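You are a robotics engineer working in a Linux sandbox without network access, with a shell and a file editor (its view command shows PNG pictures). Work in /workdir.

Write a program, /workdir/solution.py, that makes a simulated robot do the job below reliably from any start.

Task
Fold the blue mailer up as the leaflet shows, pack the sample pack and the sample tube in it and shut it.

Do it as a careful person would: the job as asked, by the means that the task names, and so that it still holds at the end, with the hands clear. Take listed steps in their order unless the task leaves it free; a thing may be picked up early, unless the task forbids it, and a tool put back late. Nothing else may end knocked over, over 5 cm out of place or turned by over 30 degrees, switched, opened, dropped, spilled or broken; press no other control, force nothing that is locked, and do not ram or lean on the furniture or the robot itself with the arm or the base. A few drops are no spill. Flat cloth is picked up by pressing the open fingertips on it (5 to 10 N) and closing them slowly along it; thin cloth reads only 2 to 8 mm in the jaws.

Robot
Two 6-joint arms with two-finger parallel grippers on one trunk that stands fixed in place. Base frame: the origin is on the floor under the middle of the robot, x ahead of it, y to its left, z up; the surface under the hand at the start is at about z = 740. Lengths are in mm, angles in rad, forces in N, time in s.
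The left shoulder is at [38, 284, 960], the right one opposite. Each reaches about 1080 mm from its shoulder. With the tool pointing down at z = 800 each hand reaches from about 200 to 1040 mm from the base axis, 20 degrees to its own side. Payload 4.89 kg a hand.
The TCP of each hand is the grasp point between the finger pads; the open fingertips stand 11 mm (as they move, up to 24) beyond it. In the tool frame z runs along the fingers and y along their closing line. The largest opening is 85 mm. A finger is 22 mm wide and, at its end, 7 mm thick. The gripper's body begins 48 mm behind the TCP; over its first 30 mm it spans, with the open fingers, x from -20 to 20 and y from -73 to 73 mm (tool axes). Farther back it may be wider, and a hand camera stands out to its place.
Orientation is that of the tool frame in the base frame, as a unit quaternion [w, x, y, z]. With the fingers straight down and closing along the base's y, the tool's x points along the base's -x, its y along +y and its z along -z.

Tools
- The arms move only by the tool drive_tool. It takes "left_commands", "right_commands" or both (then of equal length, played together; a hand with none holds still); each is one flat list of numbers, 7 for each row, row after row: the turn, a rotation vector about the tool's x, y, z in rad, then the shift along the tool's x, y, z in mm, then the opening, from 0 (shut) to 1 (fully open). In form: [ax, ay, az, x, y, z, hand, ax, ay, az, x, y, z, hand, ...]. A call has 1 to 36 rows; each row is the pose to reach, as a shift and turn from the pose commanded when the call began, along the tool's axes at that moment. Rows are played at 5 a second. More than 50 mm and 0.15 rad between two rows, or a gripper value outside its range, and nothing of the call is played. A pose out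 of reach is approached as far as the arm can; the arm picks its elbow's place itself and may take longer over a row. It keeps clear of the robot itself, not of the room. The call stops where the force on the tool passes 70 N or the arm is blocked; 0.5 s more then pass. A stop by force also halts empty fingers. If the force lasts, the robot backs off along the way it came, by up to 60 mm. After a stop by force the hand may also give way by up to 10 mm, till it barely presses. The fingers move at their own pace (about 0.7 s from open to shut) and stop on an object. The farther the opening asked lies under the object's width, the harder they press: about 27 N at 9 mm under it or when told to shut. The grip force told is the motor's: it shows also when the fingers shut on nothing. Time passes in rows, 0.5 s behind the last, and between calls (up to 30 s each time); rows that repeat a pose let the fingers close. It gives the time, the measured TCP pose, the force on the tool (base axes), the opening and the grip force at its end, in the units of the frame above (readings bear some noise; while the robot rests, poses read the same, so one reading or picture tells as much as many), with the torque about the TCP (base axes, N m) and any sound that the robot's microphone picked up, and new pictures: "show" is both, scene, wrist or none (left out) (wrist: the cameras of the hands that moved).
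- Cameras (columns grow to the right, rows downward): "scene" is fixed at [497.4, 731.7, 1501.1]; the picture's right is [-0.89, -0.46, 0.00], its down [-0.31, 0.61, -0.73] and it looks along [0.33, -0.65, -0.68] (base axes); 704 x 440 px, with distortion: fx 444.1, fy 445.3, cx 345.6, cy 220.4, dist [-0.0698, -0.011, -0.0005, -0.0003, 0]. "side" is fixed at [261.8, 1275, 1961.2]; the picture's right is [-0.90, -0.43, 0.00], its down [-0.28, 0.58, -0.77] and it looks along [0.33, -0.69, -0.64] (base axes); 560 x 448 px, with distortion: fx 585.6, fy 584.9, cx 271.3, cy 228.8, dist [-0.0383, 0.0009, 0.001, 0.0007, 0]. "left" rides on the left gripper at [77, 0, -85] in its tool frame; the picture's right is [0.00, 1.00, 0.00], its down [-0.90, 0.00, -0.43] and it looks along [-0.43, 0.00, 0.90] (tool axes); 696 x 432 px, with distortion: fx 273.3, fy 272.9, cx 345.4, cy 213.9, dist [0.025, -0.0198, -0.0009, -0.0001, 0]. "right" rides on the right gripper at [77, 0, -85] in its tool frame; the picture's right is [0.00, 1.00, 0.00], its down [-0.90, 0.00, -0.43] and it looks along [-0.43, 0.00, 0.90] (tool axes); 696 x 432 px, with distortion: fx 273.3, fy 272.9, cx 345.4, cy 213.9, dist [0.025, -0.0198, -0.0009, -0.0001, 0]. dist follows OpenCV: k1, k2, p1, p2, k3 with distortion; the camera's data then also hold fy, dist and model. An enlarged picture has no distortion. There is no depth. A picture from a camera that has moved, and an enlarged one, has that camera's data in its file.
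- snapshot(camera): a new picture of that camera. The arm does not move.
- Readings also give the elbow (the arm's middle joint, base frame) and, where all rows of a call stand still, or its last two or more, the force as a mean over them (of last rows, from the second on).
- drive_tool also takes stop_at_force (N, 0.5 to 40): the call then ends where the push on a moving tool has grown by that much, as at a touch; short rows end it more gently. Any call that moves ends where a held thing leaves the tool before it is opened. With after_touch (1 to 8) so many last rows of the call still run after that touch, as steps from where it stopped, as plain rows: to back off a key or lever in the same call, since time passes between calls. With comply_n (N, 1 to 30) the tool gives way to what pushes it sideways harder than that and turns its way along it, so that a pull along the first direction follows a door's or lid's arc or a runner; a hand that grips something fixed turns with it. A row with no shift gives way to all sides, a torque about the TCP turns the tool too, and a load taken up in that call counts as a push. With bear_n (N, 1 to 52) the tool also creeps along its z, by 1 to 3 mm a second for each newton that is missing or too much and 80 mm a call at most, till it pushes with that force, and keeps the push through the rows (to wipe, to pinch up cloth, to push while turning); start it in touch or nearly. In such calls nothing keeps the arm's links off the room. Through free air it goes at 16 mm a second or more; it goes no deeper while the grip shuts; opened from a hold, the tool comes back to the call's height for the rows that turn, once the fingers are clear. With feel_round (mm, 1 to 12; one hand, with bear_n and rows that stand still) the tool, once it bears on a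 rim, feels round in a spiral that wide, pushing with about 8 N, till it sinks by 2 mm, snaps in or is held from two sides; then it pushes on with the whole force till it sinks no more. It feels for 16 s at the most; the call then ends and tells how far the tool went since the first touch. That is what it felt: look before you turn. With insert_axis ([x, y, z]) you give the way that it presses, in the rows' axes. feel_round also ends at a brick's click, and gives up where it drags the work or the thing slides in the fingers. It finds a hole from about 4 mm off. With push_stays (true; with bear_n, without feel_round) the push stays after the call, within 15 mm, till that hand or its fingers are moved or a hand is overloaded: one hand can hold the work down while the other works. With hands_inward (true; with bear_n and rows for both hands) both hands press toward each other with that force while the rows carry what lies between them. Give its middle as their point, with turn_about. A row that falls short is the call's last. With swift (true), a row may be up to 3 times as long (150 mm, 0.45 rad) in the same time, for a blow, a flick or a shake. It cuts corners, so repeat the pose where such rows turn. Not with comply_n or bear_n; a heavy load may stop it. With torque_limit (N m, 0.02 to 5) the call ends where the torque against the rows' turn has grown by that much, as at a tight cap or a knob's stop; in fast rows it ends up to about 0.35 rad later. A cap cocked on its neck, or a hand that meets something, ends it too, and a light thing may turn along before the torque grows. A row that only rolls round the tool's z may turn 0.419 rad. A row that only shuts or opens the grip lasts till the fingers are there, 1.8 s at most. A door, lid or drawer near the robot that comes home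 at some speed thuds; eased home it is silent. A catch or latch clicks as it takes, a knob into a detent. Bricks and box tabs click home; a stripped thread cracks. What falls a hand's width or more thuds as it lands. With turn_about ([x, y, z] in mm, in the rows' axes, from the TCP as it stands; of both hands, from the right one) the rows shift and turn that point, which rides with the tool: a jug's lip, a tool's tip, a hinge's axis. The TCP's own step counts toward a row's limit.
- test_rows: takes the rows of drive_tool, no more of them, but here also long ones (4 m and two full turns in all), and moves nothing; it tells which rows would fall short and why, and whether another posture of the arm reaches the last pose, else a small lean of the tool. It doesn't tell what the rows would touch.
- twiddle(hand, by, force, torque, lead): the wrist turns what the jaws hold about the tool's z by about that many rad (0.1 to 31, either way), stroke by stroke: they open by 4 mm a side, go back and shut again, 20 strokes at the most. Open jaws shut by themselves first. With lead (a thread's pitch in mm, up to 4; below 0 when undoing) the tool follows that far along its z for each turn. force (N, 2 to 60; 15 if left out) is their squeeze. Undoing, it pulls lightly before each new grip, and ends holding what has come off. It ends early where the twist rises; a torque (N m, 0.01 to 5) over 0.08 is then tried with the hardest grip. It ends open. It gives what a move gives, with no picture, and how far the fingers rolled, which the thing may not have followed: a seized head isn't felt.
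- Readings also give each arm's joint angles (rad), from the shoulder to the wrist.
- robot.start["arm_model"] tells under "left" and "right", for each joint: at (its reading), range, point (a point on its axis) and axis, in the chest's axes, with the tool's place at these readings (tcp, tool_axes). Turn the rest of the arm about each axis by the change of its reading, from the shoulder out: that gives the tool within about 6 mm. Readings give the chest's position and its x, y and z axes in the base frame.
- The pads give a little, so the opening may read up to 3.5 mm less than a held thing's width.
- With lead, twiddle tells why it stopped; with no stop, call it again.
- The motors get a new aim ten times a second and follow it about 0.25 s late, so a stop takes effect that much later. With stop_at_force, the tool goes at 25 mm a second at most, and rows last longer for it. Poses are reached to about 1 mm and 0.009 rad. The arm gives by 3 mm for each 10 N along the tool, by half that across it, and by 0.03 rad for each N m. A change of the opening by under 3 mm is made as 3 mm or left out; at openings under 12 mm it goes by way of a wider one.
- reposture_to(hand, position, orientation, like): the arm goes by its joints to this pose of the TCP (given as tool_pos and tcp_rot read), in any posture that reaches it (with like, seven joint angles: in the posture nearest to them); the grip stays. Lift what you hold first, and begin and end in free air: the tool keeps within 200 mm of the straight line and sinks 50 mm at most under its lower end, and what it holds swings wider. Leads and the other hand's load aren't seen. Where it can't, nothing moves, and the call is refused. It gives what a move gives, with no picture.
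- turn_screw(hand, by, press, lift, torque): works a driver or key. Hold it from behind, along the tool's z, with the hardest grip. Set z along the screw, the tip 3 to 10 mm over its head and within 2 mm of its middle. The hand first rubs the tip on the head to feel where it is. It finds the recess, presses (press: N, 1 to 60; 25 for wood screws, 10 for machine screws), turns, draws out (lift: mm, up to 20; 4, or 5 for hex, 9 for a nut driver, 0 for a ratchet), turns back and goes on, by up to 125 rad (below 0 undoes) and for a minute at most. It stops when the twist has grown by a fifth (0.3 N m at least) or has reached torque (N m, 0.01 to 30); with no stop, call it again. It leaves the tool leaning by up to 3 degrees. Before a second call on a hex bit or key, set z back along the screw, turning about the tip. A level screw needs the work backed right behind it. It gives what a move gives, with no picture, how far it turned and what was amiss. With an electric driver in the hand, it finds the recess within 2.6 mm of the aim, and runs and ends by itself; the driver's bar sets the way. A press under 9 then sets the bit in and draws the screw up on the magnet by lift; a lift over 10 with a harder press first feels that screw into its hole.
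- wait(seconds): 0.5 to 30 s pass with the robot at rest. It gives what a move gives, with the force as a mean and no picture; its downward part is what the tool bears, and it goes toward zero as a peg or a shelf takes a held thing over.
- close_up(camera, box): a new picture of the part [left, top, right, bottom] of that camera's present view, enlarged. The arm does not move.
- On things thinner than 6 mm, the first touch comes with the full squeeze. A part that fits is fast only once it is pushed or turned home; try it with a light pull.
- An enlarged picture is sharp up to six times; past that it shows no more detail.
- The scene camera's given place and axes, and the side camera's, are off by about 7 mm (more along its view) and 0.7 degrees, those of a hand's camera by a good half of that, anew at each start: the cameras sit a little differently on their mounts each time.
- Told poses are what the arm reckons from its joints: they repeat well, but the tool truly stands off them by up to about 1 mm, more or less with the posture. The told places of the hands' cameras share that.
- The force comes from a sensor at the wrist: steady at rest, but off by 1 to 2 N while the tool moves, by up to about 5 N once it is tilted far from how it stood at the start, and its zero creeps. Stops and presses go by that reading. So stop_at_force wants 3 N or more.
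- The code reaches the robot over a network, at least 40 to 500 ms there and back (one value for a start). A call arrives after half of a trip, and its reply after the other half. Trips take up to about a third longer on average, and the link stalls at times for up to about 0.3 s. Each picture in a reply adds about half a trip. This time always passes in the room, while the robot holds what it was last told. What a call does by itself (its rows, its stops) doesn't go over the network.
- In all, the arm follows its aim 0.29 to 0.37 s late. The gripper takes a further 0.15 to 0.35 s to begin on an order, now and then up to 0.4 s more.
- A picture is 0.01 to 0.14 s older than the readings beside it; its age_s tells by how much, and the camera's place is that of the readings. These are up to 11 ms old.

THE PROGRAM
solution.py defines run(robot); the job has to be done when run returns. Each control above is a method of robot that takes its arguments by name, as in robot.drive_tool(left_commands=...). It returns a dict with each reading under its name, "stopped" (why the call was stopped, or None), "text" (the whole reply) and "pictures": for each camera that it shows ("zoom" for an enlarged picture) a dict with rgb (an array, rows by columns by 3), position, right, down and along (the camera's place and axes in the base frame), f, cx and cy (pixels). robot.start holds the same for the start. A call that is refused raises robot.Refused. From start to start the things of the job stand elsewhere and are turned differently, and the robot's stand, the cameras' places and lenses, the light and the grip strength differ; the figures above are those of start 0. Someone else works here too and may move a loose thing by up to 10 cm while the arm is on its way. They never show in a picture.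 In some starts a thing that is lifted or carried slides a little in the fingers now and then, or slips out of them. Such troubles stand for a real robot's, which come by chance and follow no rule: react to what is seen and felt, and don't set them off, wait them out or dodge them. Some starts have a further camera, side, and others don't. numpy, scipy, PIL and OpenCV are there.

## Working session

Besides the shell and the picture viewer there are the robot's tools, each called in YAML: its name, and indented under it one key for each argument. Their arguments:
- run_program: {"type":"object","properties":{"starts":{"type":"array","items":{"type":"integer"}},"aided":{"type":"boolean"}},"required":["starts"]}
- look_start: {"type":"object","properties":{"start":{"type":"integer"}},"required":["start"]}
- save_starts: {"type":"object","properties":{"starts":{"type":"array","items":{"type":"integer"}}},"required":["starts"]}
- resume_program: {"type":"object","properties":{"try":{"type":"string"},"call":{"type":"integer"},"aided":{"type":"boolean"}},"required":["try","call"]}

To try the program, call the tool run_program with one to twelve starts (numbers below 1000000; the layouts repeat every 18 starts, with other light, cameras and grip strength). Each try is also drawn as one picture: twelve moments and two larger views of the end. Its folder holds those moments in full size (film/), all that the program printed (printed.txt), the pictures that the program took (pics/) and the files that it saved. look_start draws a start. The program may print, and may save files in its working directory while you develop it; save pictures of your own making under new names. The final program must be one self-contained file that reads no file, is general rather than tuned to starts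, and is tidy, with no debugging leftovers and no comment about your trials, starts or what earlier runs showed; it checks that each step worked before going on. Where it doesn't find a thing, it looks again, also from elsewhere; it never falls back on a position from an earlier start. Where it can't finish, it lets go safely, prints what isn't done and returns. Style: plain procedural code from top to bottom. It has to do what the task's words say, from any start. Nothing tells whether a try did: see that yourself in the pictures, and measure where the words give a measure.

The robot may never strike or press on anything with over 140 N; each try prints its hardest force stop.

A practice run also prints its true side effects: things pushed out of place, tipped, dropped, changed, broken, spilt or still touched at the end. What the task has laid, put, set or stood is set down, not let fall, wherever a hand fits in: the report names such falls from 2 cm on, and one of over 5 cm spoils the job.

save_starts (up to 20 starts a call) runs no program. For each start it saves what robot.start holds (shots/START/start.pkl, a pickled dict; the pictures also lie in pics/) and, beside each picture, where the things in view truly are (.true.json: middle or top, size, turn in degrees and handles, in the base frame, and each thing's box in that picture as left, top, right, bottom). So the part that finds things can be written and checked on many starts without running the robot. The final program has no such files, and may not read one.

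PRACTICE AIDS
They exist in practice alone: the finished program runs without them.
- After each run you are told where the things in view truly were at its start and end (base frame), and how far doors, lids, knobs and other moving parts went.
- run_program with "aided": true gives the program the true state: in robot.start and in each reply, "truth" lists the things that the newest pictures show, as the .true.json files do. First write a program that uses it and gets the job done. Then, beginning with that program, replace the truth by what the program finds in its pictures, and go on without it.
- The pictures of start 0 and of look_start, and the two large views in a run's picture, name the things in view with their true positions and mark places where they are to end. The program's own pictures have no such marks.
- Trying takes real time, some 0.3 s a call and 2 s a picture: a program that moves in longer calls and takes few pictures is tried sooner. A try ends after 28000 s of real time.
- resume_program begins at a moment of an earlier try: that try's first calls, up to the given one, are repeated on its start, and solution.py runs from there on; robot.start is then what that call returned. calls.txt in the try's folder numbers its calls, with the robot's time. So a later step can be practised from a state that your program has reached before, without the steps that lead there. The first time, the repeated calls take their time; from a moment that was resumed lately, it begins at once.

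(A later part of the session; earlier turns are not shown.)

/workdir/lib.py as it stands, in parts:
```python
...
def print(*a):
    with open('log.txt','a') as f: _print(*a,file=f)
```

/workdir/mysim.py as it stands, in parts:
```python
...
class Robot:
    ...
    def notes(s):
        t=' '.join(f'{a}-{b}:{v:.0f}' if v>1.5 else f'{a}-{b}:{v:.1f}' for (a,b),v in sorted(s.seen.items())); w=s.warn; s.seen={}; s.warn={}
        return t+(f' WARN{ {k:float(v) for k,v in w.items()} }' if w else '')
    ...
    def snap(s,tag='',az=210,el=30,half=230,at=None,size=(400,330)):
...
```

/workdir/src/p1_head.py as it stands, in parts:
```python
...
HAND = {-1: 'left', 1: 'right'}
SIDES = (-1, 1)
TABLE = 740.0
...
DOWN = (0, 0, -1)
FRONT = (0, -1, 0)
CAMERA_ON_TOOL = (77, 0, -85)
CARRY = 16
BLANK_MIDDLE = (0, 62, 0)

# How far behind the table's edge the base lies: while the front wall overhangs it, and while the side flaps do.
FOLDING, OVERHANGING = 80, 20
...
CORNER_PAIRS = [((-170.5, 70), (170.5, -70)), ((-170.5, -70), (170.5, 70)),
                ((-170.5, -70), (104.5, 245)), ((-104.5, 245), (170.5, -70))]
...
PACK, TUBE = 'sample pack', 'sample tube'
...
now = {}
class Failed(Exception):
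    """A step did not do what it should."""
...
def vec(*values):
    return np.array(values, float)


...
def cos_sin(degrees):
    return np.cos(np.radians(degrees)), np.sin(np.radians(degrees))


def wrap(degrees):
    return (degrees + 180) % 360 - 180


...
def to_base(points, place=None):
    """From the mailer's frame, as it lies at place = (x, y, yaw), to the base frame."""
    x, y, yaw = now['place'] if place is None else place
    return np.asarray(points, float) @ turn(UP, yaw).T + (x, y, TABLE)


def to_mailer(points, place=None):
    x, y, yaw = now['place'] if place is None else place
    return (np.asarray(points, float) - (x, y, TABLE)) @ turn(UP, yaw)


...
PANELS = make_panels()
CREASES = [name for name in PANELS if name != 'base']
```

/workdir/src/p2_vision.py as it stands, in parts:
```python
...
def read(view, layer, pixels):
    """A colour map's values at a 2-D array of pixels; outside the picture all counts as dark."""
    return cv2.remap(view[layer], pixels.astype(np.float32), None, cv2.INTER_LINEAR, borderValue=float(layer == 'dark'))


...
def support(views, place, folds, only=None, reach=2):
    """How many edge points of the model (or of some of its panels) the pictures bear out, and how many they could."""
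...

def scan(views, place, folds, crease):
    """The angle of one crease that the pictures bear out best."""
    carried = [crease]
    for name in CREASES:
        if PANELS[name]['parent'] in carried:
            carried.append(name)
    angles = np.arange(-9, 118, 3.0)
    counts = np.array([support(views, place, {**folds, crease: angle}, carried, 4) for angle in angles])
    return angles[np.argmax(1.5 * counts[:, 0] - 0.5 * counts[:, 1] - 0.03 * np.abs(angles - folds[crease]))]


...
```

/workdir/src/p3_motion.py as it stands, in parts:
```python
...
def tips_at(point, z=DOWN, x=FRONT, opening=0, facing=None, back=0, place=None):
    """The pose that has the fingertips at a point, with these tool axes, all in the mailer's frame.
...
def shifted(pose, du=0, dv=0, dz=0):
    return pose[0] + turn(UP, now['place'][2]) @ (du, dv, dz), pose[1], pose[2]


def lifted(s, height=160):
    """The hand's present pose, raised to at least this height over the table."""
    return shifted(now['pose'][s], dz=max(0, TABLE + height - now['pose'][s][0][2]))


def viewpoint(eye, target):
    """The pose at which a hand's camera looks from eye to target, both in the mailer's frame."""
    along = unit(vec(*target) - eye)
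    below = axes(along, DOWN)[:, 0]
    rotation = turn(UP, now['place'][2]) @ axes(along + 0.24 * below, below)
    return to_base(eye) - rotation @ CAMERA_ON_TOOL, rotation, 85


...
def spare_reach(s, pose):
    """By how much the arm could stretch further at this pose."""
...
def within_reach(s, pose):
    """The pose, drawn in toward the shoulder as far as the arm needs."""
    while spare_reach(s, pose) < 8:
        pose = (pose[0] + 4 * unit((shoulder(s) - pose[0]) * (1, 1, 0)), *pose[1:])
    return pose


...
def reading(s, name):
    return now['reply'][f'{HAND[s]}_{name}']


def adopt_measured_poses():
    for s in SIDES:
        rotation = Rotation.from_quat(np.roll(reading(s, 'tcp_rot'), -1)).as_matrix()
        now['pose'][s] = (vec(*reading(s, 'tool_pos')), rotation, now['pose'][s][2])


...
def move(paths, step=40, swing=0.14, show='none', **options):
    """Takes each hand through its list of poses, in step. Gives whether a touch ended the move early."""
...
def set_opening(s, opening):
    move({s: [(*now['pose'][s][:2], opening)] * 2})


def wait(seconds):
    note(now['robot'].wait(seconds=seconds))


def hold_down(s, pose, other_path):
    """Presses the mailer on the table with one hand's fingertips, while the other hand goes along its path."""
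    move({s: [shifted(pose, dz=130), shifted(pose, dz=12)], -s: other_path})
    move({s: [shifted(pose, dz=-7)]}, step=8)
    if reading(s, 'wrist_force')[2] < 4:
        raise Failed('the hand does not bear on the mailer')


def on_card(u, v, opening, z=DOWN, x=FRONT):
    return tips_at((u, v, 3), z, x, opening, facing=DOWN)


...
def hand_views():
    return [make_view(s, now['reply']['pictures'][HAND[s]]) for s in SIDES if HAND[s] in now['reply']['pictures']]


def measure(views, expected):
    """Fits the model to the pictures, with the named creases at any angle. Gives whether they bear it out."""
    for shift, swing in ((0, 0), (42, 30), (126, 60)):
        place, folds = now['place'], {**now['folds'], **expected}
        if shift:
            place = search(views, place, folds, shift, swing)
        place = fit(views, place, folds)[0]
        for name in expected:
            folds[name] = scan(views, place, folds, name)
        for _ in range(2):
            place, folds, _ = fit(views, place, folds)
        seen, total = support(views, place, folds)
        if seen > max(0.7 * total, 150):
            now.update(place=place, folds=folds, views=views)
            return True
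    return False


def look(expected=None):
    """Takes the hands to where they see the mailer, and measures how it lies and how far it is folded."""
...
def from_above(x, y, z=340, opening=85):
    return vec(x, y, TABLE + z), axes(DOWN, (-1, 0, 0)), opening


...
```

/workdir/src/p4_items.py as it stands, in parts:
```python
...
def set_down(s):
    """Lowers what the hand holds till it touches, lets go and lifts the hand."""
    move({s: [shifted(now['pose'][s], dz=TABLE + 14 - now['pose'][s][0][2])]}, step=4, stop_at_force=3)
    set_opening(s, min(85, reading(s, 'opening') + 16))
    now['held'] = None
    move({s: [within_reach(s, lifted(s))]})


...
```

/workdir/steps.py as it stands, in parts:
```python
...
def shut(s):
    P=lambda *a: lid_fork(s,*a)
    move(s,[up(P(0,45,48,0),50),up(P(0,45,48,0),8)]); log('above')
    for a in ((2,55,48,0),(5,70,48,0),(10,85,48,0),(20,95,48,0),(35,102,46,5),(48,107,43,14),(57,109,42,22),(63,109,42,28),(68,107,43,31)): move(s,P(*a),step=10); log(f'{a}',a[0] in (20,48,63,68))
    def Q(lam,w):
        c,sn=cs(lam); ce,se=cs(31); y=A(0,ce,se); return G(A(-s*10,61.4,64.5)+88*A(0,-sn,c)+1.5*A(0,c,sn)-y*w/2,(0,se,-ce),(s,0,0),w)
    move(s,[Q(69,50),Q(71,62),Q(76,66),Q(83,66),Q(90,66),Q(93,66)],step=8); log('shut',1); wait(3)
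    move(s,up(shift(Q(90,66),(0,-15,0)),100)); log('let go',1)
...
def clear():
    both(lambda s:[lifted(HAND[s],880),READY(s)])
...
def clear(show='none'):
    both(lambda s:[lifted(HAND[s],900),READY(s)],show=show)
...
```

View /tmp/w.png

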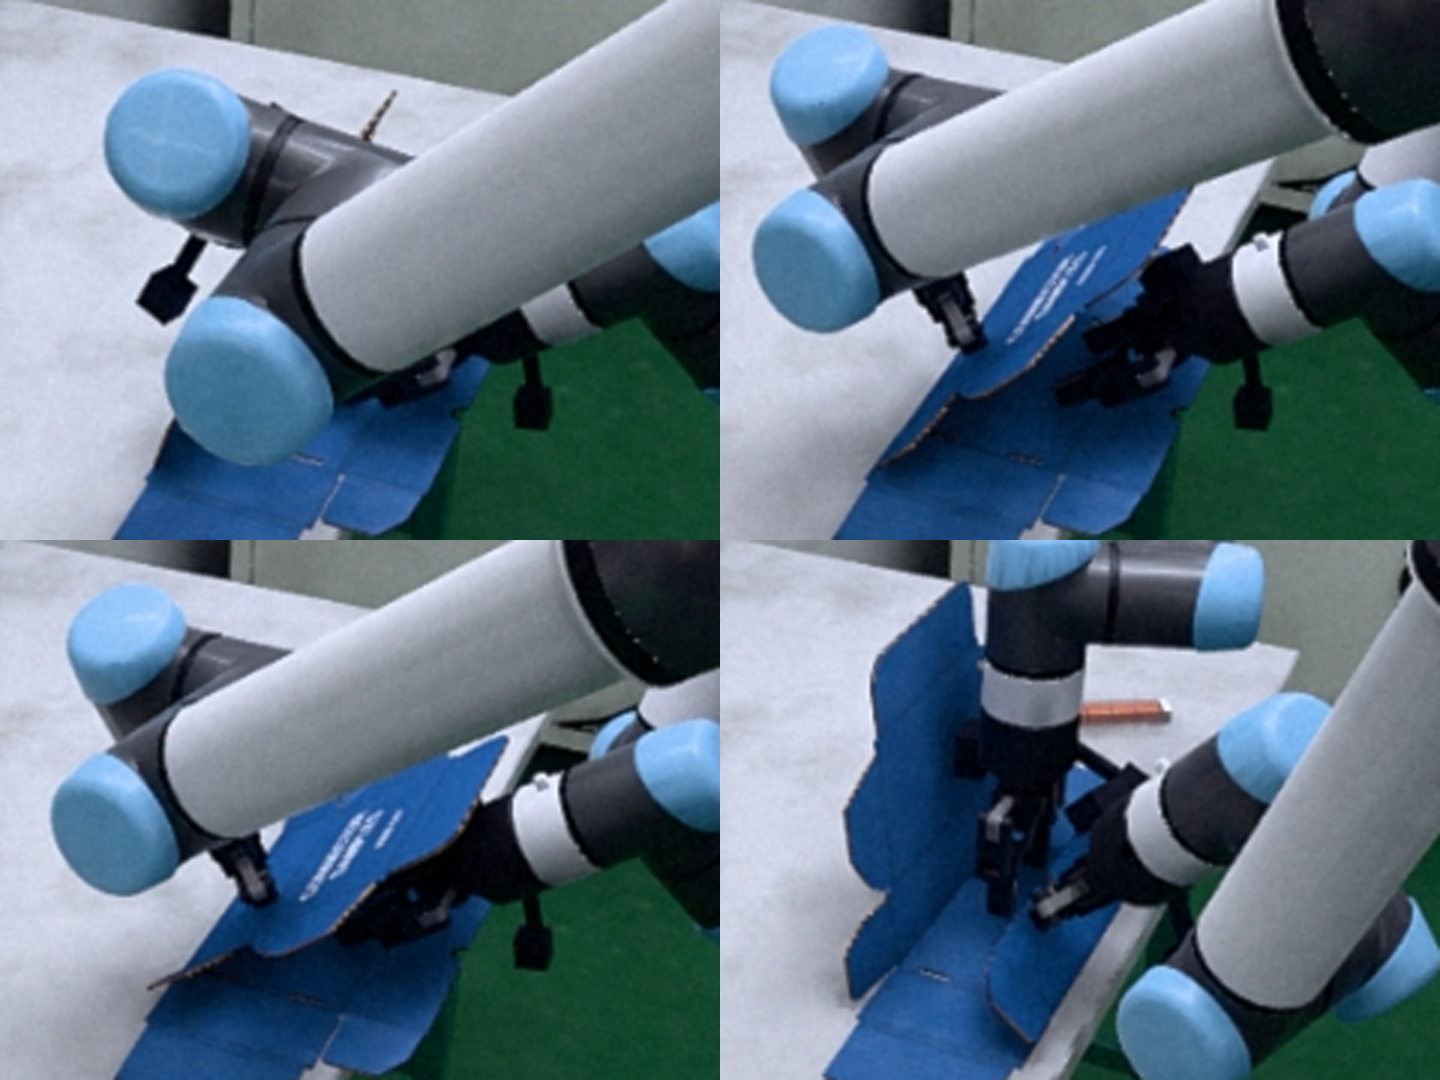

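```bash
cd /workdir; cat > src/p5_steps.py <<'E'


# ---------------------------------------------------------------- laying the mailer out

def lies_at(place, depth):
    """Whether the mailer lies squarely before the robot, with the middle of its base this far behind the table's edge."""
    sideways = abs(wrap(place[2] + 90)) * (4 if depth == OVERHANGING else 1.5)
    return abs(place[0] - now['edge'] - depth) + sideways < 8 and abs(place[1]) < 20


def cage_poses(pair, place, gap, height, ways=(1, 1)):
    return {s: tips_at((*(corner + gap * np.sign(corner)), height), DOWN, (way, 0, 0), place=place)
            for s, corner, way in zip(SIDES, np.array(pair), ways)}


def plan_slide(place):
    """The notches for the left and the right hand, and the places that the blank passes in one go."""
    def reach(pair, place):
        return min(spare_reach(s, pose) for s, pose in cage_poses(pair, place, 0, 60).items())

    wanted = wrap(-90 - place[2])
    options = []
    for pair in CORNER_PAIRS + [pair[::-1] for pair in CORNER_PAIRS]:
        line = wrap(place[2] + 90 + np.degrees(np.arctan2(pair[1][1] - pair[0][1], pair[1][0] - pair[0][0])))
        swing = np.clip(wanted, -47 - line, 47 - line)
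        if abs(line) < 52:
            cost = abs(wanted - swing) + 0.3 * max(abs(line), abs(line + swing)) + 9 * max(0, 5 - reach(pair, place))
            options.append((cost, pair, swing))
    _, pair, swing = min(options)
    start, goal = to_base(BLANK_MIDDLE, place)[:2], vec(now['edge'] + FOLDING + BLANK_MIDDLE[1], 0)
    path = [(*middle, place[2]) for middle in np.linspace(start, goal, int(np.linalg.norm(goal - start) / 15) + 2)]
    path += [(*goal, yaw) for yaw in place[2] + np.linspace(0, swing, int(abs(swing) / 3.5) + 2)]
    places = []
    for x, y, yaw in path[1:]:
        places.append(vec(*to_base(np.negative(BLANK_MIDDLE), (x, y, yaw))[:2], wrap(yaw)))
        while reach(pair, places[-1]) < 5 and places[-1][0] > now['edge']:
            places[-1][0] -= 3
    return pair, places


def lay_out_blank():
    """Slides and turns the flat blank, caged between two fingertips, till its front wall overhangs the table's edge."""
    for _ in range(5):
        if lies_at(now['place'], FOLDING):
            return
        start = now['place']
        pair, places = plan_slide(start)
        midway = start[2] + wrap(places[-1][2] - start[2]) / 2
        ways = [1 if vec(*cos_sin(midway)) @ (-1, -0.3 * s) > 0 else -1 for s in SIDES]

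        def through(*stages):
            poses = [cage_poses(pair, *stage, ways) for stage in stages]
            return {s: [within_reach(s, pose[s]) if pose[s][0][2] > TABLE + 90 else pose[s] for pose in poses] for s in SIDES}

        move(through((start, 10, 150), (start, 10, 40), (start, 10, 14)), show='wrist')
        seen, total = support(hand_views(), start, now['folds'], reach=14)
        if seen > 0.7 * total:
            move(through((start, 10, 0.4), (start, 0, 0.4)), step=6)
            move(through(*[(place, 0, 0.4) for place in places]), step=20)
            move(through((places[-1], 6, 2), (places[-1], 8, 40)), step=20)
            now['place'] = places[-1]
        look()
    raise Failed('the blank does not come to lie at the edge of the table')


def slide_box(depth):
    """Takes the box by its front wall, draws that upright and slides the box to this depth behind the table's edge."""
    def grip(wall, radius, opening, place=None):
        rise = vec(0, *vec(*cos_sin(wall)) * (-1, 1))
        return tips_at(vec(30, -61.4, 1.5) + radius * rise, -rise, (1, 0, 0), opening, place=place)

    goal = vec(now['edge'] + depth, 0, -90)
    wall = np.clip(now['folds']['front wall'] + 2, 70, 88)
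    move({1: [grip(wall, 150, 36), grip(wall, 42, 36)], -1: [parked(-1)]})
    move({1: [grip(wall, 42, 0)] * 2})
    if not 1.5 < reading(1, 'opening') < 7:
        raise Failed('the front wall is not in the fingers')
    move({1: [grip(88, 42, 0), grip(88, 42, 0, goal)]}, step=25)
    set_opening(1, 30)
    move({1: [grip(88, 130, 30, goal)]})
    now['place'] = goal
    look({'front wall': 85})


def bring_box_to(depth):
    for _ in range(3):
        if lies_at(now['place'], depth):
            return
        slide_box(depth)
    raise Failed('the box does not come to lie where it should')


def parked(s):
    return tips_at((s * 300, -40, 200), (-s * 0.3, 0, -1), FRONT, 85)


# ---------------------------------------------------------------- folding

def require(crease, lowest, highest=120):
    if not lowest <= now['folds'][crease] <= highest:
        raise Failed(f"the {crease} stays at {now['folds'][crease]:.0f} degrees")


def behind_front(angle, radius, hinge, u, z):
    """Shut fingers against the underside of what lies in front of a crease at v = hinge and is raised by an angle."""
    cos, sin = cos_sin(angle)
    facing = vec(0, sin, cos)
    point = vec(u, hinge - radius * cos, 1.5 + radius * sin) - 1.5 * facing
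    return tips_at(point, z, DOWN, facing=facing, back=np.interp(angle, (15, 35), (6, 0)))


def crease_back_wall():
    """Holds the back wall down and lifts all that lies before it, so that the lid then stands off the table."""
    def lever(angle):
        return behind_front(angle, 174, 61.4, -25, (0.25, 0.87, -0.42))

    if now['folds']['back wall'] > 19:
        return
    if now['folds']['back wall'] < 4:
        lay_out_blank()
    hold_down(1, on_card(-20, 98, 50, (-0.1, -0.1, -1), (1, 1, 0)), [shifted(lever(0), 0, -45, 110), shifted(lever(0), 0, -45, -12)])
    move({-1: [shifted(lever(0), dz=-10), *map(lever, range(0, 71, 10))]}, step=30)
    move({-1: [*map(lever, range(60, -1, -15)), shifted(lever(0), 0, -5, -10), shifted(lever(0), 0, -50, -10)]})
    move({1: [shifted(now['pose'][1], dz=20)]}, step=5)
    move({1: [shifted(now['pose'][1], 0, -30, 110)]}, step=20)
    look({'back wall': 26})
    require('back wall', 19)


def behind_back(angle, radius, u, z, back=0):
    """Shut left fingers against the outside of the back wall, the lid or the tuck flap, raised by an angle."""
    cos, sin = cos_sin(angle)
    rise, facing = vec(0, cos, sin), vec(0, -sin, cos)
    return tips_at(vec(u, 61.4, 1.5) + radius * rise - 1.5 * facing, z, -rise, facing=facing, back=back)


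def under_tuck(angle):
    return behind_back(angle, 202, -87.5, (0.8, np.interp(angle, (25, 90), (0.3, 0)), -0.58), back=16)


def fold_back_wall():
    """Raises the back wall by the far end of the lid, then presses the wall itself well past upright."""
    start = np.clip(now['folds']['back wall'] - 11, 12, 64)
    beside = shifted(under_tuck(start), -75, -20, 10)
    hold_down(1, on_card(0, -28, 70, (0, 0.76, -0.65)), [shifted(beside, -30, -40, 130), beside])
    steep = (0.4, -0.25, -0.88)
    over = [behind_back(*stage, steep) for stage in ((120, 200, -68), (126, 125, -56), (135, 54, -45))]
    move({-1: [*map(under_tuck, np.linspace(start, 110, 10)), *over]}, step=30)
    move({-1: [behind_back(angle, 54, -45, steep) for angle in (144, 153)]}, step=8)
    wait(8)
    move({-1: [behind_back(144, 54, -45, steep), *over[::-1], *map(under_tuck, (110, 95, 80, 70)), shifted(under_tuck(70), -80)]}, step=30)
    move({1: [shifted(now['pose'][1], 0, -40, 80)]})
    look({'back wall': 84})
    require('back wall', 77, 95)


def fold_front_wall():
    """Lifts the front wall from under its overhanging edge and presses it well past upright."""
    def push(angle):
        return behind_front(angle, 51, -61.4, -30, (0.4, 0.87, -np.interp(angle, (20, 120), (0.42, 0.9))))

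    start = np.clip(now['folds']['front wall'] - 15, 0, 60)
    hold_down(1, on_card(15, 12, 70), [shifted(push(start), -20, -60, 110), shifted(push(start), 0, -45, -12)])
    move({-1: [shifted(push(start), 0, -start / 6, -10), *map(push, np.linspace(start, 156, 12))]}, step=20)
    wait(8)
    move({-1: [*map(push, (135, 115, 95, 75, 62)), shifted(push(62), 0, -30, 20)]})
    look({'front wall': 85})
    require('front wall', 77, 95)


def fold_ears(s):
    """Sweeps the two ears of one side round, low down, till they lie almost flat against their walls."""
    def push(end, angle):
        (cos_wall, sin_wall), (cos, sin) = cos_sin(82), cos_sin(angle)
        rise, inward, outward = vec(0, end * cos_wall, sin_wall), vec(0, -end * sin_wall, cos_wall), vec(s, 0, 0)
        facing = cos * inward - sin * outward
        point = vec(s * 100, end * 61.4, 1.5) + 17 * rise + 43 * (cos * outward + sin * inward) - 1.5 * facing
        cos_turn, sin_turn = cos_sin(np.interp(angle, (0, 70, 165), (-8, 0, 38)))
        return tips_at(point, (-s * cos_turn, end * sin_turn, -np.interp(angle, (70, 165), (1.1, 1.5))), DOWN, facing=facing)

    ears = {-1: f'{HAND[s]} front ear', 1: f'{HAND[s]} back ear'}
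    ends = [end for end in ears if now['folds'][ears[end]] < EAR_UP]
    for end in ends:
        start = np.clip(now['folds'][ears[end]] - 20, 0, 40)
        behind = shifted(push(end, start), dv=end * 28 * (1 - start / 60))
        if end == ends[0]:
            hold_down(-s, on_card(-s * 15, -4, 36, (s * 0.25, 0, -1), (-s, 0, 0)), [shifted(behind, s * 50, 0, 130)])
        move({s: [shifted(behind, s * 50, 0, 30), behind, *(push(end, angle) for angle in np.linspace(start, 163, 9))]}, step=25)
        wait(4)
        move({s: [*(push(end, angle) for angle in (140, 115, 90, 70)), shifted(push(end, 70), s * 60, 0, 30)]})
    look({ears[-1]: 76, ears[1]: 90})
    for ear in ears.values():
        require(ear, EAR_UP)


def fork(s, u, v, z, slope, opening):
    """Jaws that point inward and down by a slope, one above the other, with the outer fingertip at (u, v, z)."""
    cos, sin = cos_sin(slope)
    return tips_at(vec(s * u, v, z) + vec(-s * sin, 0, cos) * opening / 2, (-s * cos, 0, -sin), FRONT, opening)


def fork_behind_side(s, angle, radius, v, slope, opening):
    cos, sin = cos_sin(angle)
    return fork(s, 103.2 + radius * cos + 2 * sin, v, 1.5 + radius * sin - 2 * cos, slope, opening)


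def crease_side(s):
    """Bends the two creases of a side that would else stay straight: at the foot and at the top of the outer wall."""
    def pinch(wall, top, opening=0, depth=1.8):
        cos, sin = cos_sin(wall + top)
        u, z = vec(103.2, 1.5) + 63.2 * vec(*cos_sin(wall)) + depth * vec(cos, sin)
        return tips_at((s * u, 0, z), (-s * cos, 0, -sin), FRONT, opening)

    outer, top = f'{HAND[s]} outer wall', f'{HAND[s]} wall top'
    bring_box_to(OVERHANGING)
    wall = max(36, now['folds'][outer])
    holder = on_card(-s * 40, 4, 24)
    if now['folds'][outer] < 20:
        hold_down(-s, holder, [fork(s, 260, -48, 130, 45, 36), fork(s, 260, -48, 50, 36, 36), fork(s, 260, -48, -2, 36, 36)])
        lift = [fork_behind_side(s, angle, 112, v, 36, 36) for angle, v in ((5, -48), (15, -42), (25, -15), (36, 0))]
        move({s: [fork(s, 245, -48, -12, 36, 36), fork(s, 220, -48, -12, 36, 36), *lift]}, step=15)
    else:
        hold_down(-s, holder, [pinch(wall, now['folds'][top], 40, 120), pinch(wall, now['folds'][top], 40, 45)])
    move({s: [pinch(wall, 0, 13, 45)] * 2})
    move({s: [pinch(wall, 0, 13)]}, step=15)
    move({s: [pinch(wall, 0)] * 2})
    if not 1.5 < reading(s, 'opening') < 7:
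        raise Failed(f'the {HAND[s]} inner wall is not in the fingers')
    move({s: [pinch(angle, 0) for angle in (50, 65, 78, 89)]})
    move({-s: [shifted((*holder[:2], 34), dz=15), shifted(holder, dz=110), parked(-s)]})
    move({s: [pinch(*angles) for angles in ((75, 25), (62, 50), (52, 75), (42, 98))]})
    wait(5)
    move({s: [pinch(44, 75), pinch(46, 58)]})
    set_opening(s, 30)
    move({s: [pinch(46, 58, 30, 100)]})
    look({outer: 42, top: 54})
    require(outer, 28, 60)
    require(top, 38, 75)


def right_back_wall():
    """Tips the back wall forward again after the work on the ears has pushed it back."""
    beside = shifted(under_tuck(64), -90)
    hold_down(1, on_card(45, -4, 24), [shifted(beside, -30, -90, 50), beside])
    move({-1: [*map(under_tuck, (64, 76, 91, 80)), shifted(under_tuck(80), -90)]}, step=30)
    look({'back wall': 84})


def close_side(s):
    """Raises the outer wall, rolls the inner wall over the ears and presses it home till its two tabs click."""
    def jaws(z, slope, opening):
        return fork(s, 104.7, -4, z, slope, opening)

    outer, top, inner = (f'{HAND[s]} {part}' for part in ('outer wall', 'wall top', 'inner wall'))
    bring_box_to(FOLDING)
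    if now['folds']['front wall'] < 81:
        slide_box(FOLDING)
    if now['folds']['back wall'] < 81:
        right_back_wall()
    now['clicks'] = 0
    holder = on_card(-s * 45, -4, 24)
    if now['folds'][outer] < 80:
        hold_down(-s, holder, [fork(s, 225, -4, 150, 60, 85), fork(s, 225, -4, 40, 34, 85), fork(s, 170, -4, 22, 34, 85)])
        move({s: [fork_behind_side(s, angle, 54, -4, 34, 85) for angle in (35, 45, 55, 70, 82, 90)]}, step=12)
        for stage in ((54, 34, 52), (53, 50, 43), (52, 66, 37)):
            move({s: [jaws(*stage)] * 2})
        move({s: [jaws(46, 80, 32), jaws(36, 90, 28)]}, step=8)
    else:
        hold_down(-s, holder, [jaws(140, 90, 50), jaws(80, 90, 50)])
    for squeeze, depth in ((9.3, 56), (8.2, 54), (9.8, 52), (7, 52)):
        move({s: [jaws(24, 90, 29), jaws(13, 90, 30)]}, step=8)
        for opening in (24, 18, 14, squeeze):
            move({s: [jaws(13, 90, opening)] * 2})
        wait(2)
        move({s: [tips_at((s * 99.8, -4, 13), opening=24)] * 2})
        move({s: [tips_at((s * 99.8, -4, 85), opening=24)]})
        move({s: [tips_at((s * 97, -4, 85))] * 2 + [tips_at((s * 97, -4, 70))]})
        move({s: [tips_at((s * 97, -4, depth))]}, step=4)
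        move({s: [tips_at((s * 99.8, -4, 90)), *[jaws(90, 90, 36)] * 2]})
        if now['clicks'] >= 2:
            break
    clicks = now['clicks']
    look({outer: 90, top: 90, inner: 90})
    require(outer, 84, 96)
    if clicks < 2:
        raise Failed(f'the tabs of the {inner} do not click home')
    for name in (outer, top, inner, f'{HAND[s]} front ear', f'{HAND[s]} back ear'):
        now['folds'][name], now['play'][name] = 90, 0


def fold_wing(s):
    """Pushes a wing of the lid round, then takes lid and wing between the jaws and squeezes the wing flat."""
    slant = (-s * 0.8, 0, -0.6)

    def push(angle):
        cos, sin = cos_sin(angle)
        facing = vec(-s * sin, -cos, 0)
        return tips_at(vec(s * 92, lid, 118) + 37 * vec(s * cos, -sin, 0) - 1.5 * facing, slant, DOWN, facing=facing)

    def astride(u, opening, gap):
        return tips_at((s * (u + 6.6), lid + 1.5 + gap - opening / 2, 118), slant, DOWN, opening)

    wing, lid = f'{HAND[s]} wing', 61.4
    bring_box_to(FOLDING)
    start = np.clip(now['folds'][wing] - 15, 0, 60)
    behind = shifted(push(start), dv=18 * (1 - start / 60))
    hold_down(-s, on_card(-s * 10, -22, 24, (s * 0.1, 0, -1)), [shifted(behind, s * 90, -50, 50), shifted(behind, s * 60, 0, 30)])
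    move({s: [behind, *map(push, np.linspace(start, 72, 6))]}, step=20)
    move({s: [astride(102, 42, 7)] * 2})
    move({s: [astride(88, 42, 7), astride(70, 38, 5), astride(54, 32, 3)]}, step=15)
    move({s: [astride(54, 24, 1), astride(54, 9.5, 0), astride(54, 9.5, 0)]})
    wait(3)
    move({s: [astride(*stage) for stage in ((54, 26, 2), (58, 36, 4), (80, 44, 6), (110, 44, 6), (170, 44, 6))]}, step=25)
    look({wing: 100})
    require(wing, 92)


def on_rim(s):
    return tips_at((s * 108, -8, 64.2), (-s * 0.42, 0, -0.907), (s, 0, 0), 40)


def along_lid(angle):
    """The way that the lid, or a flap on it, leads when it is tipped forward from upright by an angle."""
    cos, sin = cos_sin(angle)
    return vec(0, -sin, cos)


def fold_tuck():
    """Takes the tuck flap by its edge and bends it to a right angle, no more: its spring is what keeps the lid shut."""
    def pinch(lid, tuck, opening=0, radius=22):
        point = vec(25, 61.4, 64.5) + 119.6 * along_lid(lid) + radius * along_lid(lid + tuck)
        return tips_at(point, -0.9 * along_lid(lid + tuck) - (0.42, 0, 0), (1, 0, 0), opening)

    bring_box_to(FOLDING)
    lid, tuck = now['folds']['lid'] + now['folds']['back wall'] - 90, now['folds']['tuck']
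    hold_down(-1, on_rim(-1), [shifted(pinch(lid, tuck, 30, 110), 90, -90), pinch(lid, tuck, 30, 110), pinch(lid, tuck, 30, 80)])
    move({1: [pinch(lid, tuck, 30)]})
    move({1: [pinch(lid, tuck)] * 2})
    if not 1.5 < reading(1, 'opening') < 7:
        raise Failed('the tuck flap is not in the fingers')
    move({1: [pinch(-2, angle) for angle in np.linspace(tuck, 96, 6)]})
    move({1: [pinch(-1, 75), pinch(-1, 52)]})
    set_opening(1, 30)
    move({1: [pinch(-1, 52, 30, 90)]})
    look({'tuck': 47})
    require('tuck', 35, 70)


def shut_lid():
    """With one finger on the lid and one on the tuck flap, tips the lid over and steers the flap in behind the front wall."""
    def astride(lid, tuck, opening, slope):
        outside, closing = along_lid(lid + tuck - 90), along_lid(slope - 90)
        point = hinge + 119.6 * along_lid(lid) + 34 * along_lid(lid + tuck) + outside * (1.5 + 6.5 * max(0, closing @ outside))
        return tips_at(point + closing * opening / 2, -along_lid(slope), (1, 0, 0), opening)

    def on_lid(lid, opening):
        point = hinge + 88 * along_lid(lid) + 1.5 * along_lid(lid - 90) - along_lid(31 - 90) * opening / 2
        return tips_at(point, -along_lid(31), (1, 0, 0), opening)

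    hinge = vec(-10, 61.4, 64.5)
    bring_box_to(FOLDING)
    stages = np.array([(0, 45, 48, 0), (2, 55, 48, 0), (5, 70, 48, 0), (10, 85, 48, 0), (20, 95, 48, 0), (35, 104, 46, 5),
                       (48, 112, 43, 14), (57, 116, 42, 22), (63, 116, 42, 28), (68, 112, 43, 31)], float)
    lid = np.clip(now['folds']['lid'] - 4, 0, 56)
    first = astride(lid, now['folds']['tuck'], 52, np.interp(lid, stages[:, 0], stages[:, 3]))
    hold_down(-1, on_rim(-1), [shifted(first, 90, -90, 70), shifted(first, dz=60), shifted(first, dz=8)])
    for stage in stages[stages[:, 0] > lid]:
        move({1: [astride(*stage)]}, step=10)
    move({1: [on_lid(*stage) for stage in ((69, 50), (71, 62), (76, 66), (83, 66), (90, 66), (93, 66))]}, step=8)
    wait(8)
    move({1: [shifted(on_lid(90, 66), 0, -15, 100)]})
    now['folds']['tuck'] = 90
    look({'lid': 90, 'tuck': 90})
    require('lid', 84)


# ---------------------------------------------------------------- the job

STEPS = [('find the mailer', survey),
         ('clear the tube out of the way', clear_the_way, TUBE),
         ('clear the pack out of the way', clear_the_way, PACK),
         ('lay the blank out', lay_out_blank),
         ('crease the back wall', crease_back_wall),
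         ('fold the back wall up', fold_back_wall),
         ('fold the front wall up', fold_front_wall),
         ('fold the left ears in', fold_ears, -1),
         ('fold the right ears in', fold_ears, 1),
         ('crease the left side', crease_side, -1),
         ('crease the right side', crease_side, 1),
         ('close the left side', close_side, -1),
         ('close the right side', close_side, 1),
         ('fold the left wing', fold_wing, -1),
         ('fold the right wing', fold_wing, 1),
         ('pack the tube', pack, TUBE),
         ('pack the pack', pack, PACK),
         ('fold the tuck flap', fold_tuck),
         ('shut the lid', shut_lid)]


def recover():
    """After a step went wrong: sets down what is held, gets the hands clear and sees how things stand."""
    for action in (let_go, back_off, look):
        try:
            action()
        except (Failed, now['robot'].Refused) as trouble:
            print(f'while getting clear: {trouble}')


def let_go():
    if now['held'] is not None:
        set_down(now['held'])


def run(robot):
    now.clear()
    now.update(robot=robot, reply=robot.start, clicks=0, held=None, unsure={}, place=vec(760, 0, -90), views=[],
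               folds=dict.fromkeys(CREASES, 0.0), play=dict.fromkeys(CREASES, 0), mount={s: np.zeros(6) for s in SIDES},
               pose={s: (None, None, 85) for s in SIDES})
    adopt_measured_poses()
    for number, (what, step, *arguments) in enumerate(STEPS):
        for _ in range(4):
            try:
                step(*arguments)
                break
            except (Failed, robot.Refused) as trouble:
                print(f'{what}: {trouble}')
                recover()
        else:
            print('Not done: ' + ', '.join(left[0] for left in STEPS[number:]) + '.')
            return
    print('The mailer is folded, packed and shut.')
E
python3 - <<'E'
s=open('/workdir/src/p1_head.py').read()
s=s.replace("CARRY = 16\n","CARRY = 16\nEAR_UP = 60\n")
open('/workdir/src/p1_head.py','w').write(s)
s=open('/workdir/src/p3_motion.py').read()
s=s.replace('''    """Fits the model to the pictures, with the named creases at any angle. Gives whether they bear it out."""
''','''    """Fits the model to the pictures, with the named creases at any angle. Gives whether they bear it out."""
    for name in expected:
        now['play'].update({**dict.fromkeys(carried_by(name), 3), name: 6})
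''')
open('/workdir/src/p3_motion.py','w').write(s)
s=open('/workdir/src/p2_vision.py').read()
s=s.replace('''def scan(views, place, folds, crease):
    """The angle of one crease that the pictures bear out best."""
    carried = [crease]
    for name in CREASES:
        if PANELS[name]['parent'] in carried:
            carried.append(name)
''','''def carried_by(crease):
    carried = [crease]
    for name in CREASES:
        if PANELS[name]['parent'] in carried:
            carried.append(name)
    return carried


def scan(views, place, folds, crease):
    """The angle of one crease that the pictures bear out best."""
''').replace("{**folds, crease: angle}, carried, 4)","{**folds, crease: angle}, carried_by(crease), 4)")
open('/workdir/src/p2_vision.py','w').write(s)
E
cat > ms.py <<'E'
"""Runs the final program's steps in my own MuJoCo model, with vision replaced by the model's state."""
import numpy as np, pickle, glob, sys, mysim
src=''.join(open(f).read() for f in sorted(glob.glob('/workdir/src/p*.py')))
G={}; exec(compile(src,'sol','exec'),G); now=G['now']; globals().update({k:v for k,v in G.items() if k[0]!='_'})
SH={n:(''.join(w[0] for w in n.split()) if ' ' in n else n) for n in CREASES}; SH.update({'tuck':'tf','left wing':'llw','right wing':'rlw'})
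VIEW=dict(az=215,el=25); CFG=dict(verbose=False,old={},snap=None,n=0)
def st(): return now['reply']['state']
def log(tag):
    s=st(); r=now['robot']; ch={k:v for k,v in s['ang'].items() if abs(v-CFG['old'].get(k,0))>1.5}; CFG['old'].update(ch)
    print(f"{now['reply']['time_s']} {tag}: {np.round(s['c'][:2]).astype(int).tolist()} {s['yaw']:.0f}",' '.join(f'{k}={v:.0f}' for k,v in ch.items()),'|',r.notes())
def measure(views,expected):
    s=st(); now['place']=vec(*s['c'][:2],s['yaw']); now['folds']={n:s['ang'][SH[n]] for n in CREASES}; log('look'); return True
def find_item(views,name,centre,span,lifted=0):
    p,y,t=st()['items'][name[7:]]; return vec(p[0],p[1],y)
def in_box(name): return bool((abs(to_mailer(st()['items'][name[7:]][0])[:2])<(90,55)).all())
_note=G['note']
def note(r):
    _note(r); CFG['n']+=1
    if len(r['state']['latched'])>CFG.get('lat',0): CFG['lat']=len(r['state']['latched']); now['clicks']+=2
    if CFG['verbose']:
        f=sys._getframe(2); log(f'  {CFG["n"]} {f.f_code.co_name}:{f.f_lineno}')
    if CFG['snap'] and CFG['n'] in CFG['snap']: now['robot'].snap(str(CFG['n']),**VIEW)
def survey():
    for x,y in ((600,200),): move({s:[lifted(s,300),from_above(x,-s*y)] for s in SIDES})
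    measure([],{}); place=now['place']; now['place']=vec(*to_base(BLANK_MIDDLE,place)[:2],-90)
    for u,v,z in ((240,-170,330),(290,30,340)): move({s:[within_reach(s,viewpoint((s*u,v,z),(0,0,0)))] for s in SIDES})
    now['edge']=now['robot'].args[2]; measure([],{})
G.update(measure=measure,find_item=find_item,in_box=in_box,note=note,hand_views=lambda:[],support=lambda *a,**k:(1,1),read=lambda v,l,p:np.full((1,21),200),project=lambda v,p:p)
def new(**kw):
    r=mysim.Robot(**kw); now.clear(); CFG.update(old={},lat=0,n=0)
    now.update(robot=r,reply=r.start,clicks=0,held=None,unsure={},place=vec(760,0,-90),views=[0],folds=dict.fromkeys(CREASES,0.),play=dict.fromkeys(CREASES,0),pose={s:(None,None,85) for s in SIDES},edge=r.args[2])
    adopt_measured_poses(); return r
def save(n): pickle.dump((now,CFG['old'],CFG['lat']),open(f'/tmp/ms_{n}.pkl','wb'))
def load(n):
    a,CFG['old'],CFG['lat']=pickle.load(open(f'/tmp/ms_{n}.pkl','rb')); now.clear(); now.update(a); CFG['n']=0; return now['robot']
def steps(a,b,tag='s'):
    for i in range(a,b):
        what,f,*args=STEPS[i]; print('==',i,what); (survey if i==0 else f)(*args); now['views']=[0]; save(f'{tag}{i+1}')
LAY={0:((823,76),140,631,(708,411,123),(944,-314,65)),4:((820,30),32,582,(808,428,-172),(747,-313,-56)),12:((758,-5),-115,632,(780,306,178),(969,-342,23)),
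 15:((710,154),-101,579,(914,525,30),(782,-155,119)),16:((704,94),-87,581,(906,374,177),(719,-324,-150)),9:((726,102),-64,581,(744,337,90),(740,-263,1)),
 14:((769,3),-131,585,(897,361,41),(747,-311,110)),8:((746,-67),-55,580,(794,280,130),(814,-353,-37)),17:((713,-33),-95,580,(739,266,-25),(945,-298,-164)),2:((760,2),-63,635,(717,403,158),(766,-338,-49))}
def layout(k):
    c,y,e,p,t=LAY[k]; return new(c=c,yaw=y,edge=e,items=(('pack',p[:2],p[2],(85,52,19)),('tube',t[:2],t[2],(136,26,17))))
E
cat > m1.py <<'E'
from ms import *
r=layout(12); steps(0,5); CFG['verbose']=True; CFG['n']=0; steps(5,7)
E
time python3 m1.py 2>&1 | cut -c1-250
```

```text
== 0 find the mailer
1.9 look: [758, -5] -115  | 
5.7 look: [758, -5] -115  | 
== 1 clear the tube out of the way
== 2 clear the pack out of the way
== 3 lay the blank out
16.6 look: [717, 0] -91  | Lbpad-lfe:7 Rapad-row:9 Rbpad-rbe:6
== 4 crease the back wall
34.7 look: [724, 0] -91 bw=27 | Laback-fw:2 Lapad-fw:2 Rapad-bw:11 Rbpad-bw:6 Rbpad-lid:6
== 5 fold the back wall up
37.8   1 hold_down:514: [717, 0] -91  | 
38.9   2 hold_down:515: [717, 0] -91  | Rapad-base:12 Rbpad-base:12
46.0   3 fold_back_wall:909: [717, 0] -91 bw=129 | Lbback-tf:2 Lbpad-bw:4 Lbpad-lid:5 Lbpad-tf:2 Rapad-base:14 Rbpad-base:14
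47.3   4 fold_back_wall:910: [717, 0] -91 bw=141 lid=-7 lbe=-4 rbe=-4 | Lbpad-bw:30 Rapad-base:11 Rbox-lid:3 Rbpad-base:11 base-1o-lbe:127 base1o-rbe:127 lbe-low:18 rbe-row:18
55.3   5 fold_back_wall:911: [716, 0] -91  | Lbpad-bw:27 Rapad-base:11 Rbox-lid:3 Rbpad-base:11 base-1o-lbe:119 base1o-rbe:119 lbe-low:14 rbe-row:14
60.8   6 fold_back_wall:912: [716, 0] -91 bw=80 lid=-0 lbe=-0 rbe=-0 | Lbback-tf:0.7 Lbpad-bw:17 Lbpad-lid:3 Lbpad-tf:2 Rapad-base:11 Rbox-lid:2 Rbpad-base:11 base-1o-lbe:64 base1o-rbe:64 lbe-low:9 rbe-row:9
61.9   7 fold_back_wall:913: [716, 0] -91  | 
64.2   8 look:563: [716, 0] -91  | 
64.2 look: [716, 0] -91  | 
== 6 fold the front wall up
67.1   9 hold_down:514: [716, 0] -91  | 
68.2   10 hold_down:515: [716, 0] -91 bw=79 | Rapad-base:12 Rbpad-base:12
71.7   11 fold_front_wall:925: [720, -1] -92 fw=141 bw=77 lfe=-4 rfe=-3 | Laback-fw:6 Lapad-fw:34 Rapad-base:20 Rbpad-base:20 base-1o-lfe:131 base1o-rfe:132 lfe-low:18 rfe-row:19 WARN{'arm-arm76': -2.33}
79.7   12 fold_front_wall:926: [720, -1] -92  | Lapad-fw:26 Rapad-base:9 Rbpad-base:9 base-1o-lfe:98 base1o-rfe:98 lfe-low:13 rfe-row:13 WARN{'arm-arm76': -2.33}
81.4   13 fold_front_wall:927: [721, -1] -92 fw=82 lfe=0 rfe=0 | Lapad-fw:11 Rapad-base:9 Rbpad-base:9 base-1o-lfe:31 base1o-rfe:31 lfe-low:7 rfe-row:7 WARN{'arm-arm76': -0.48}
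84.3   14 look:563: [721, -1] -92  | 
84.3 look: [721, -1] -92  | 
real	0m39.364s
user	0m39.206s
sys	0m0.144s
```

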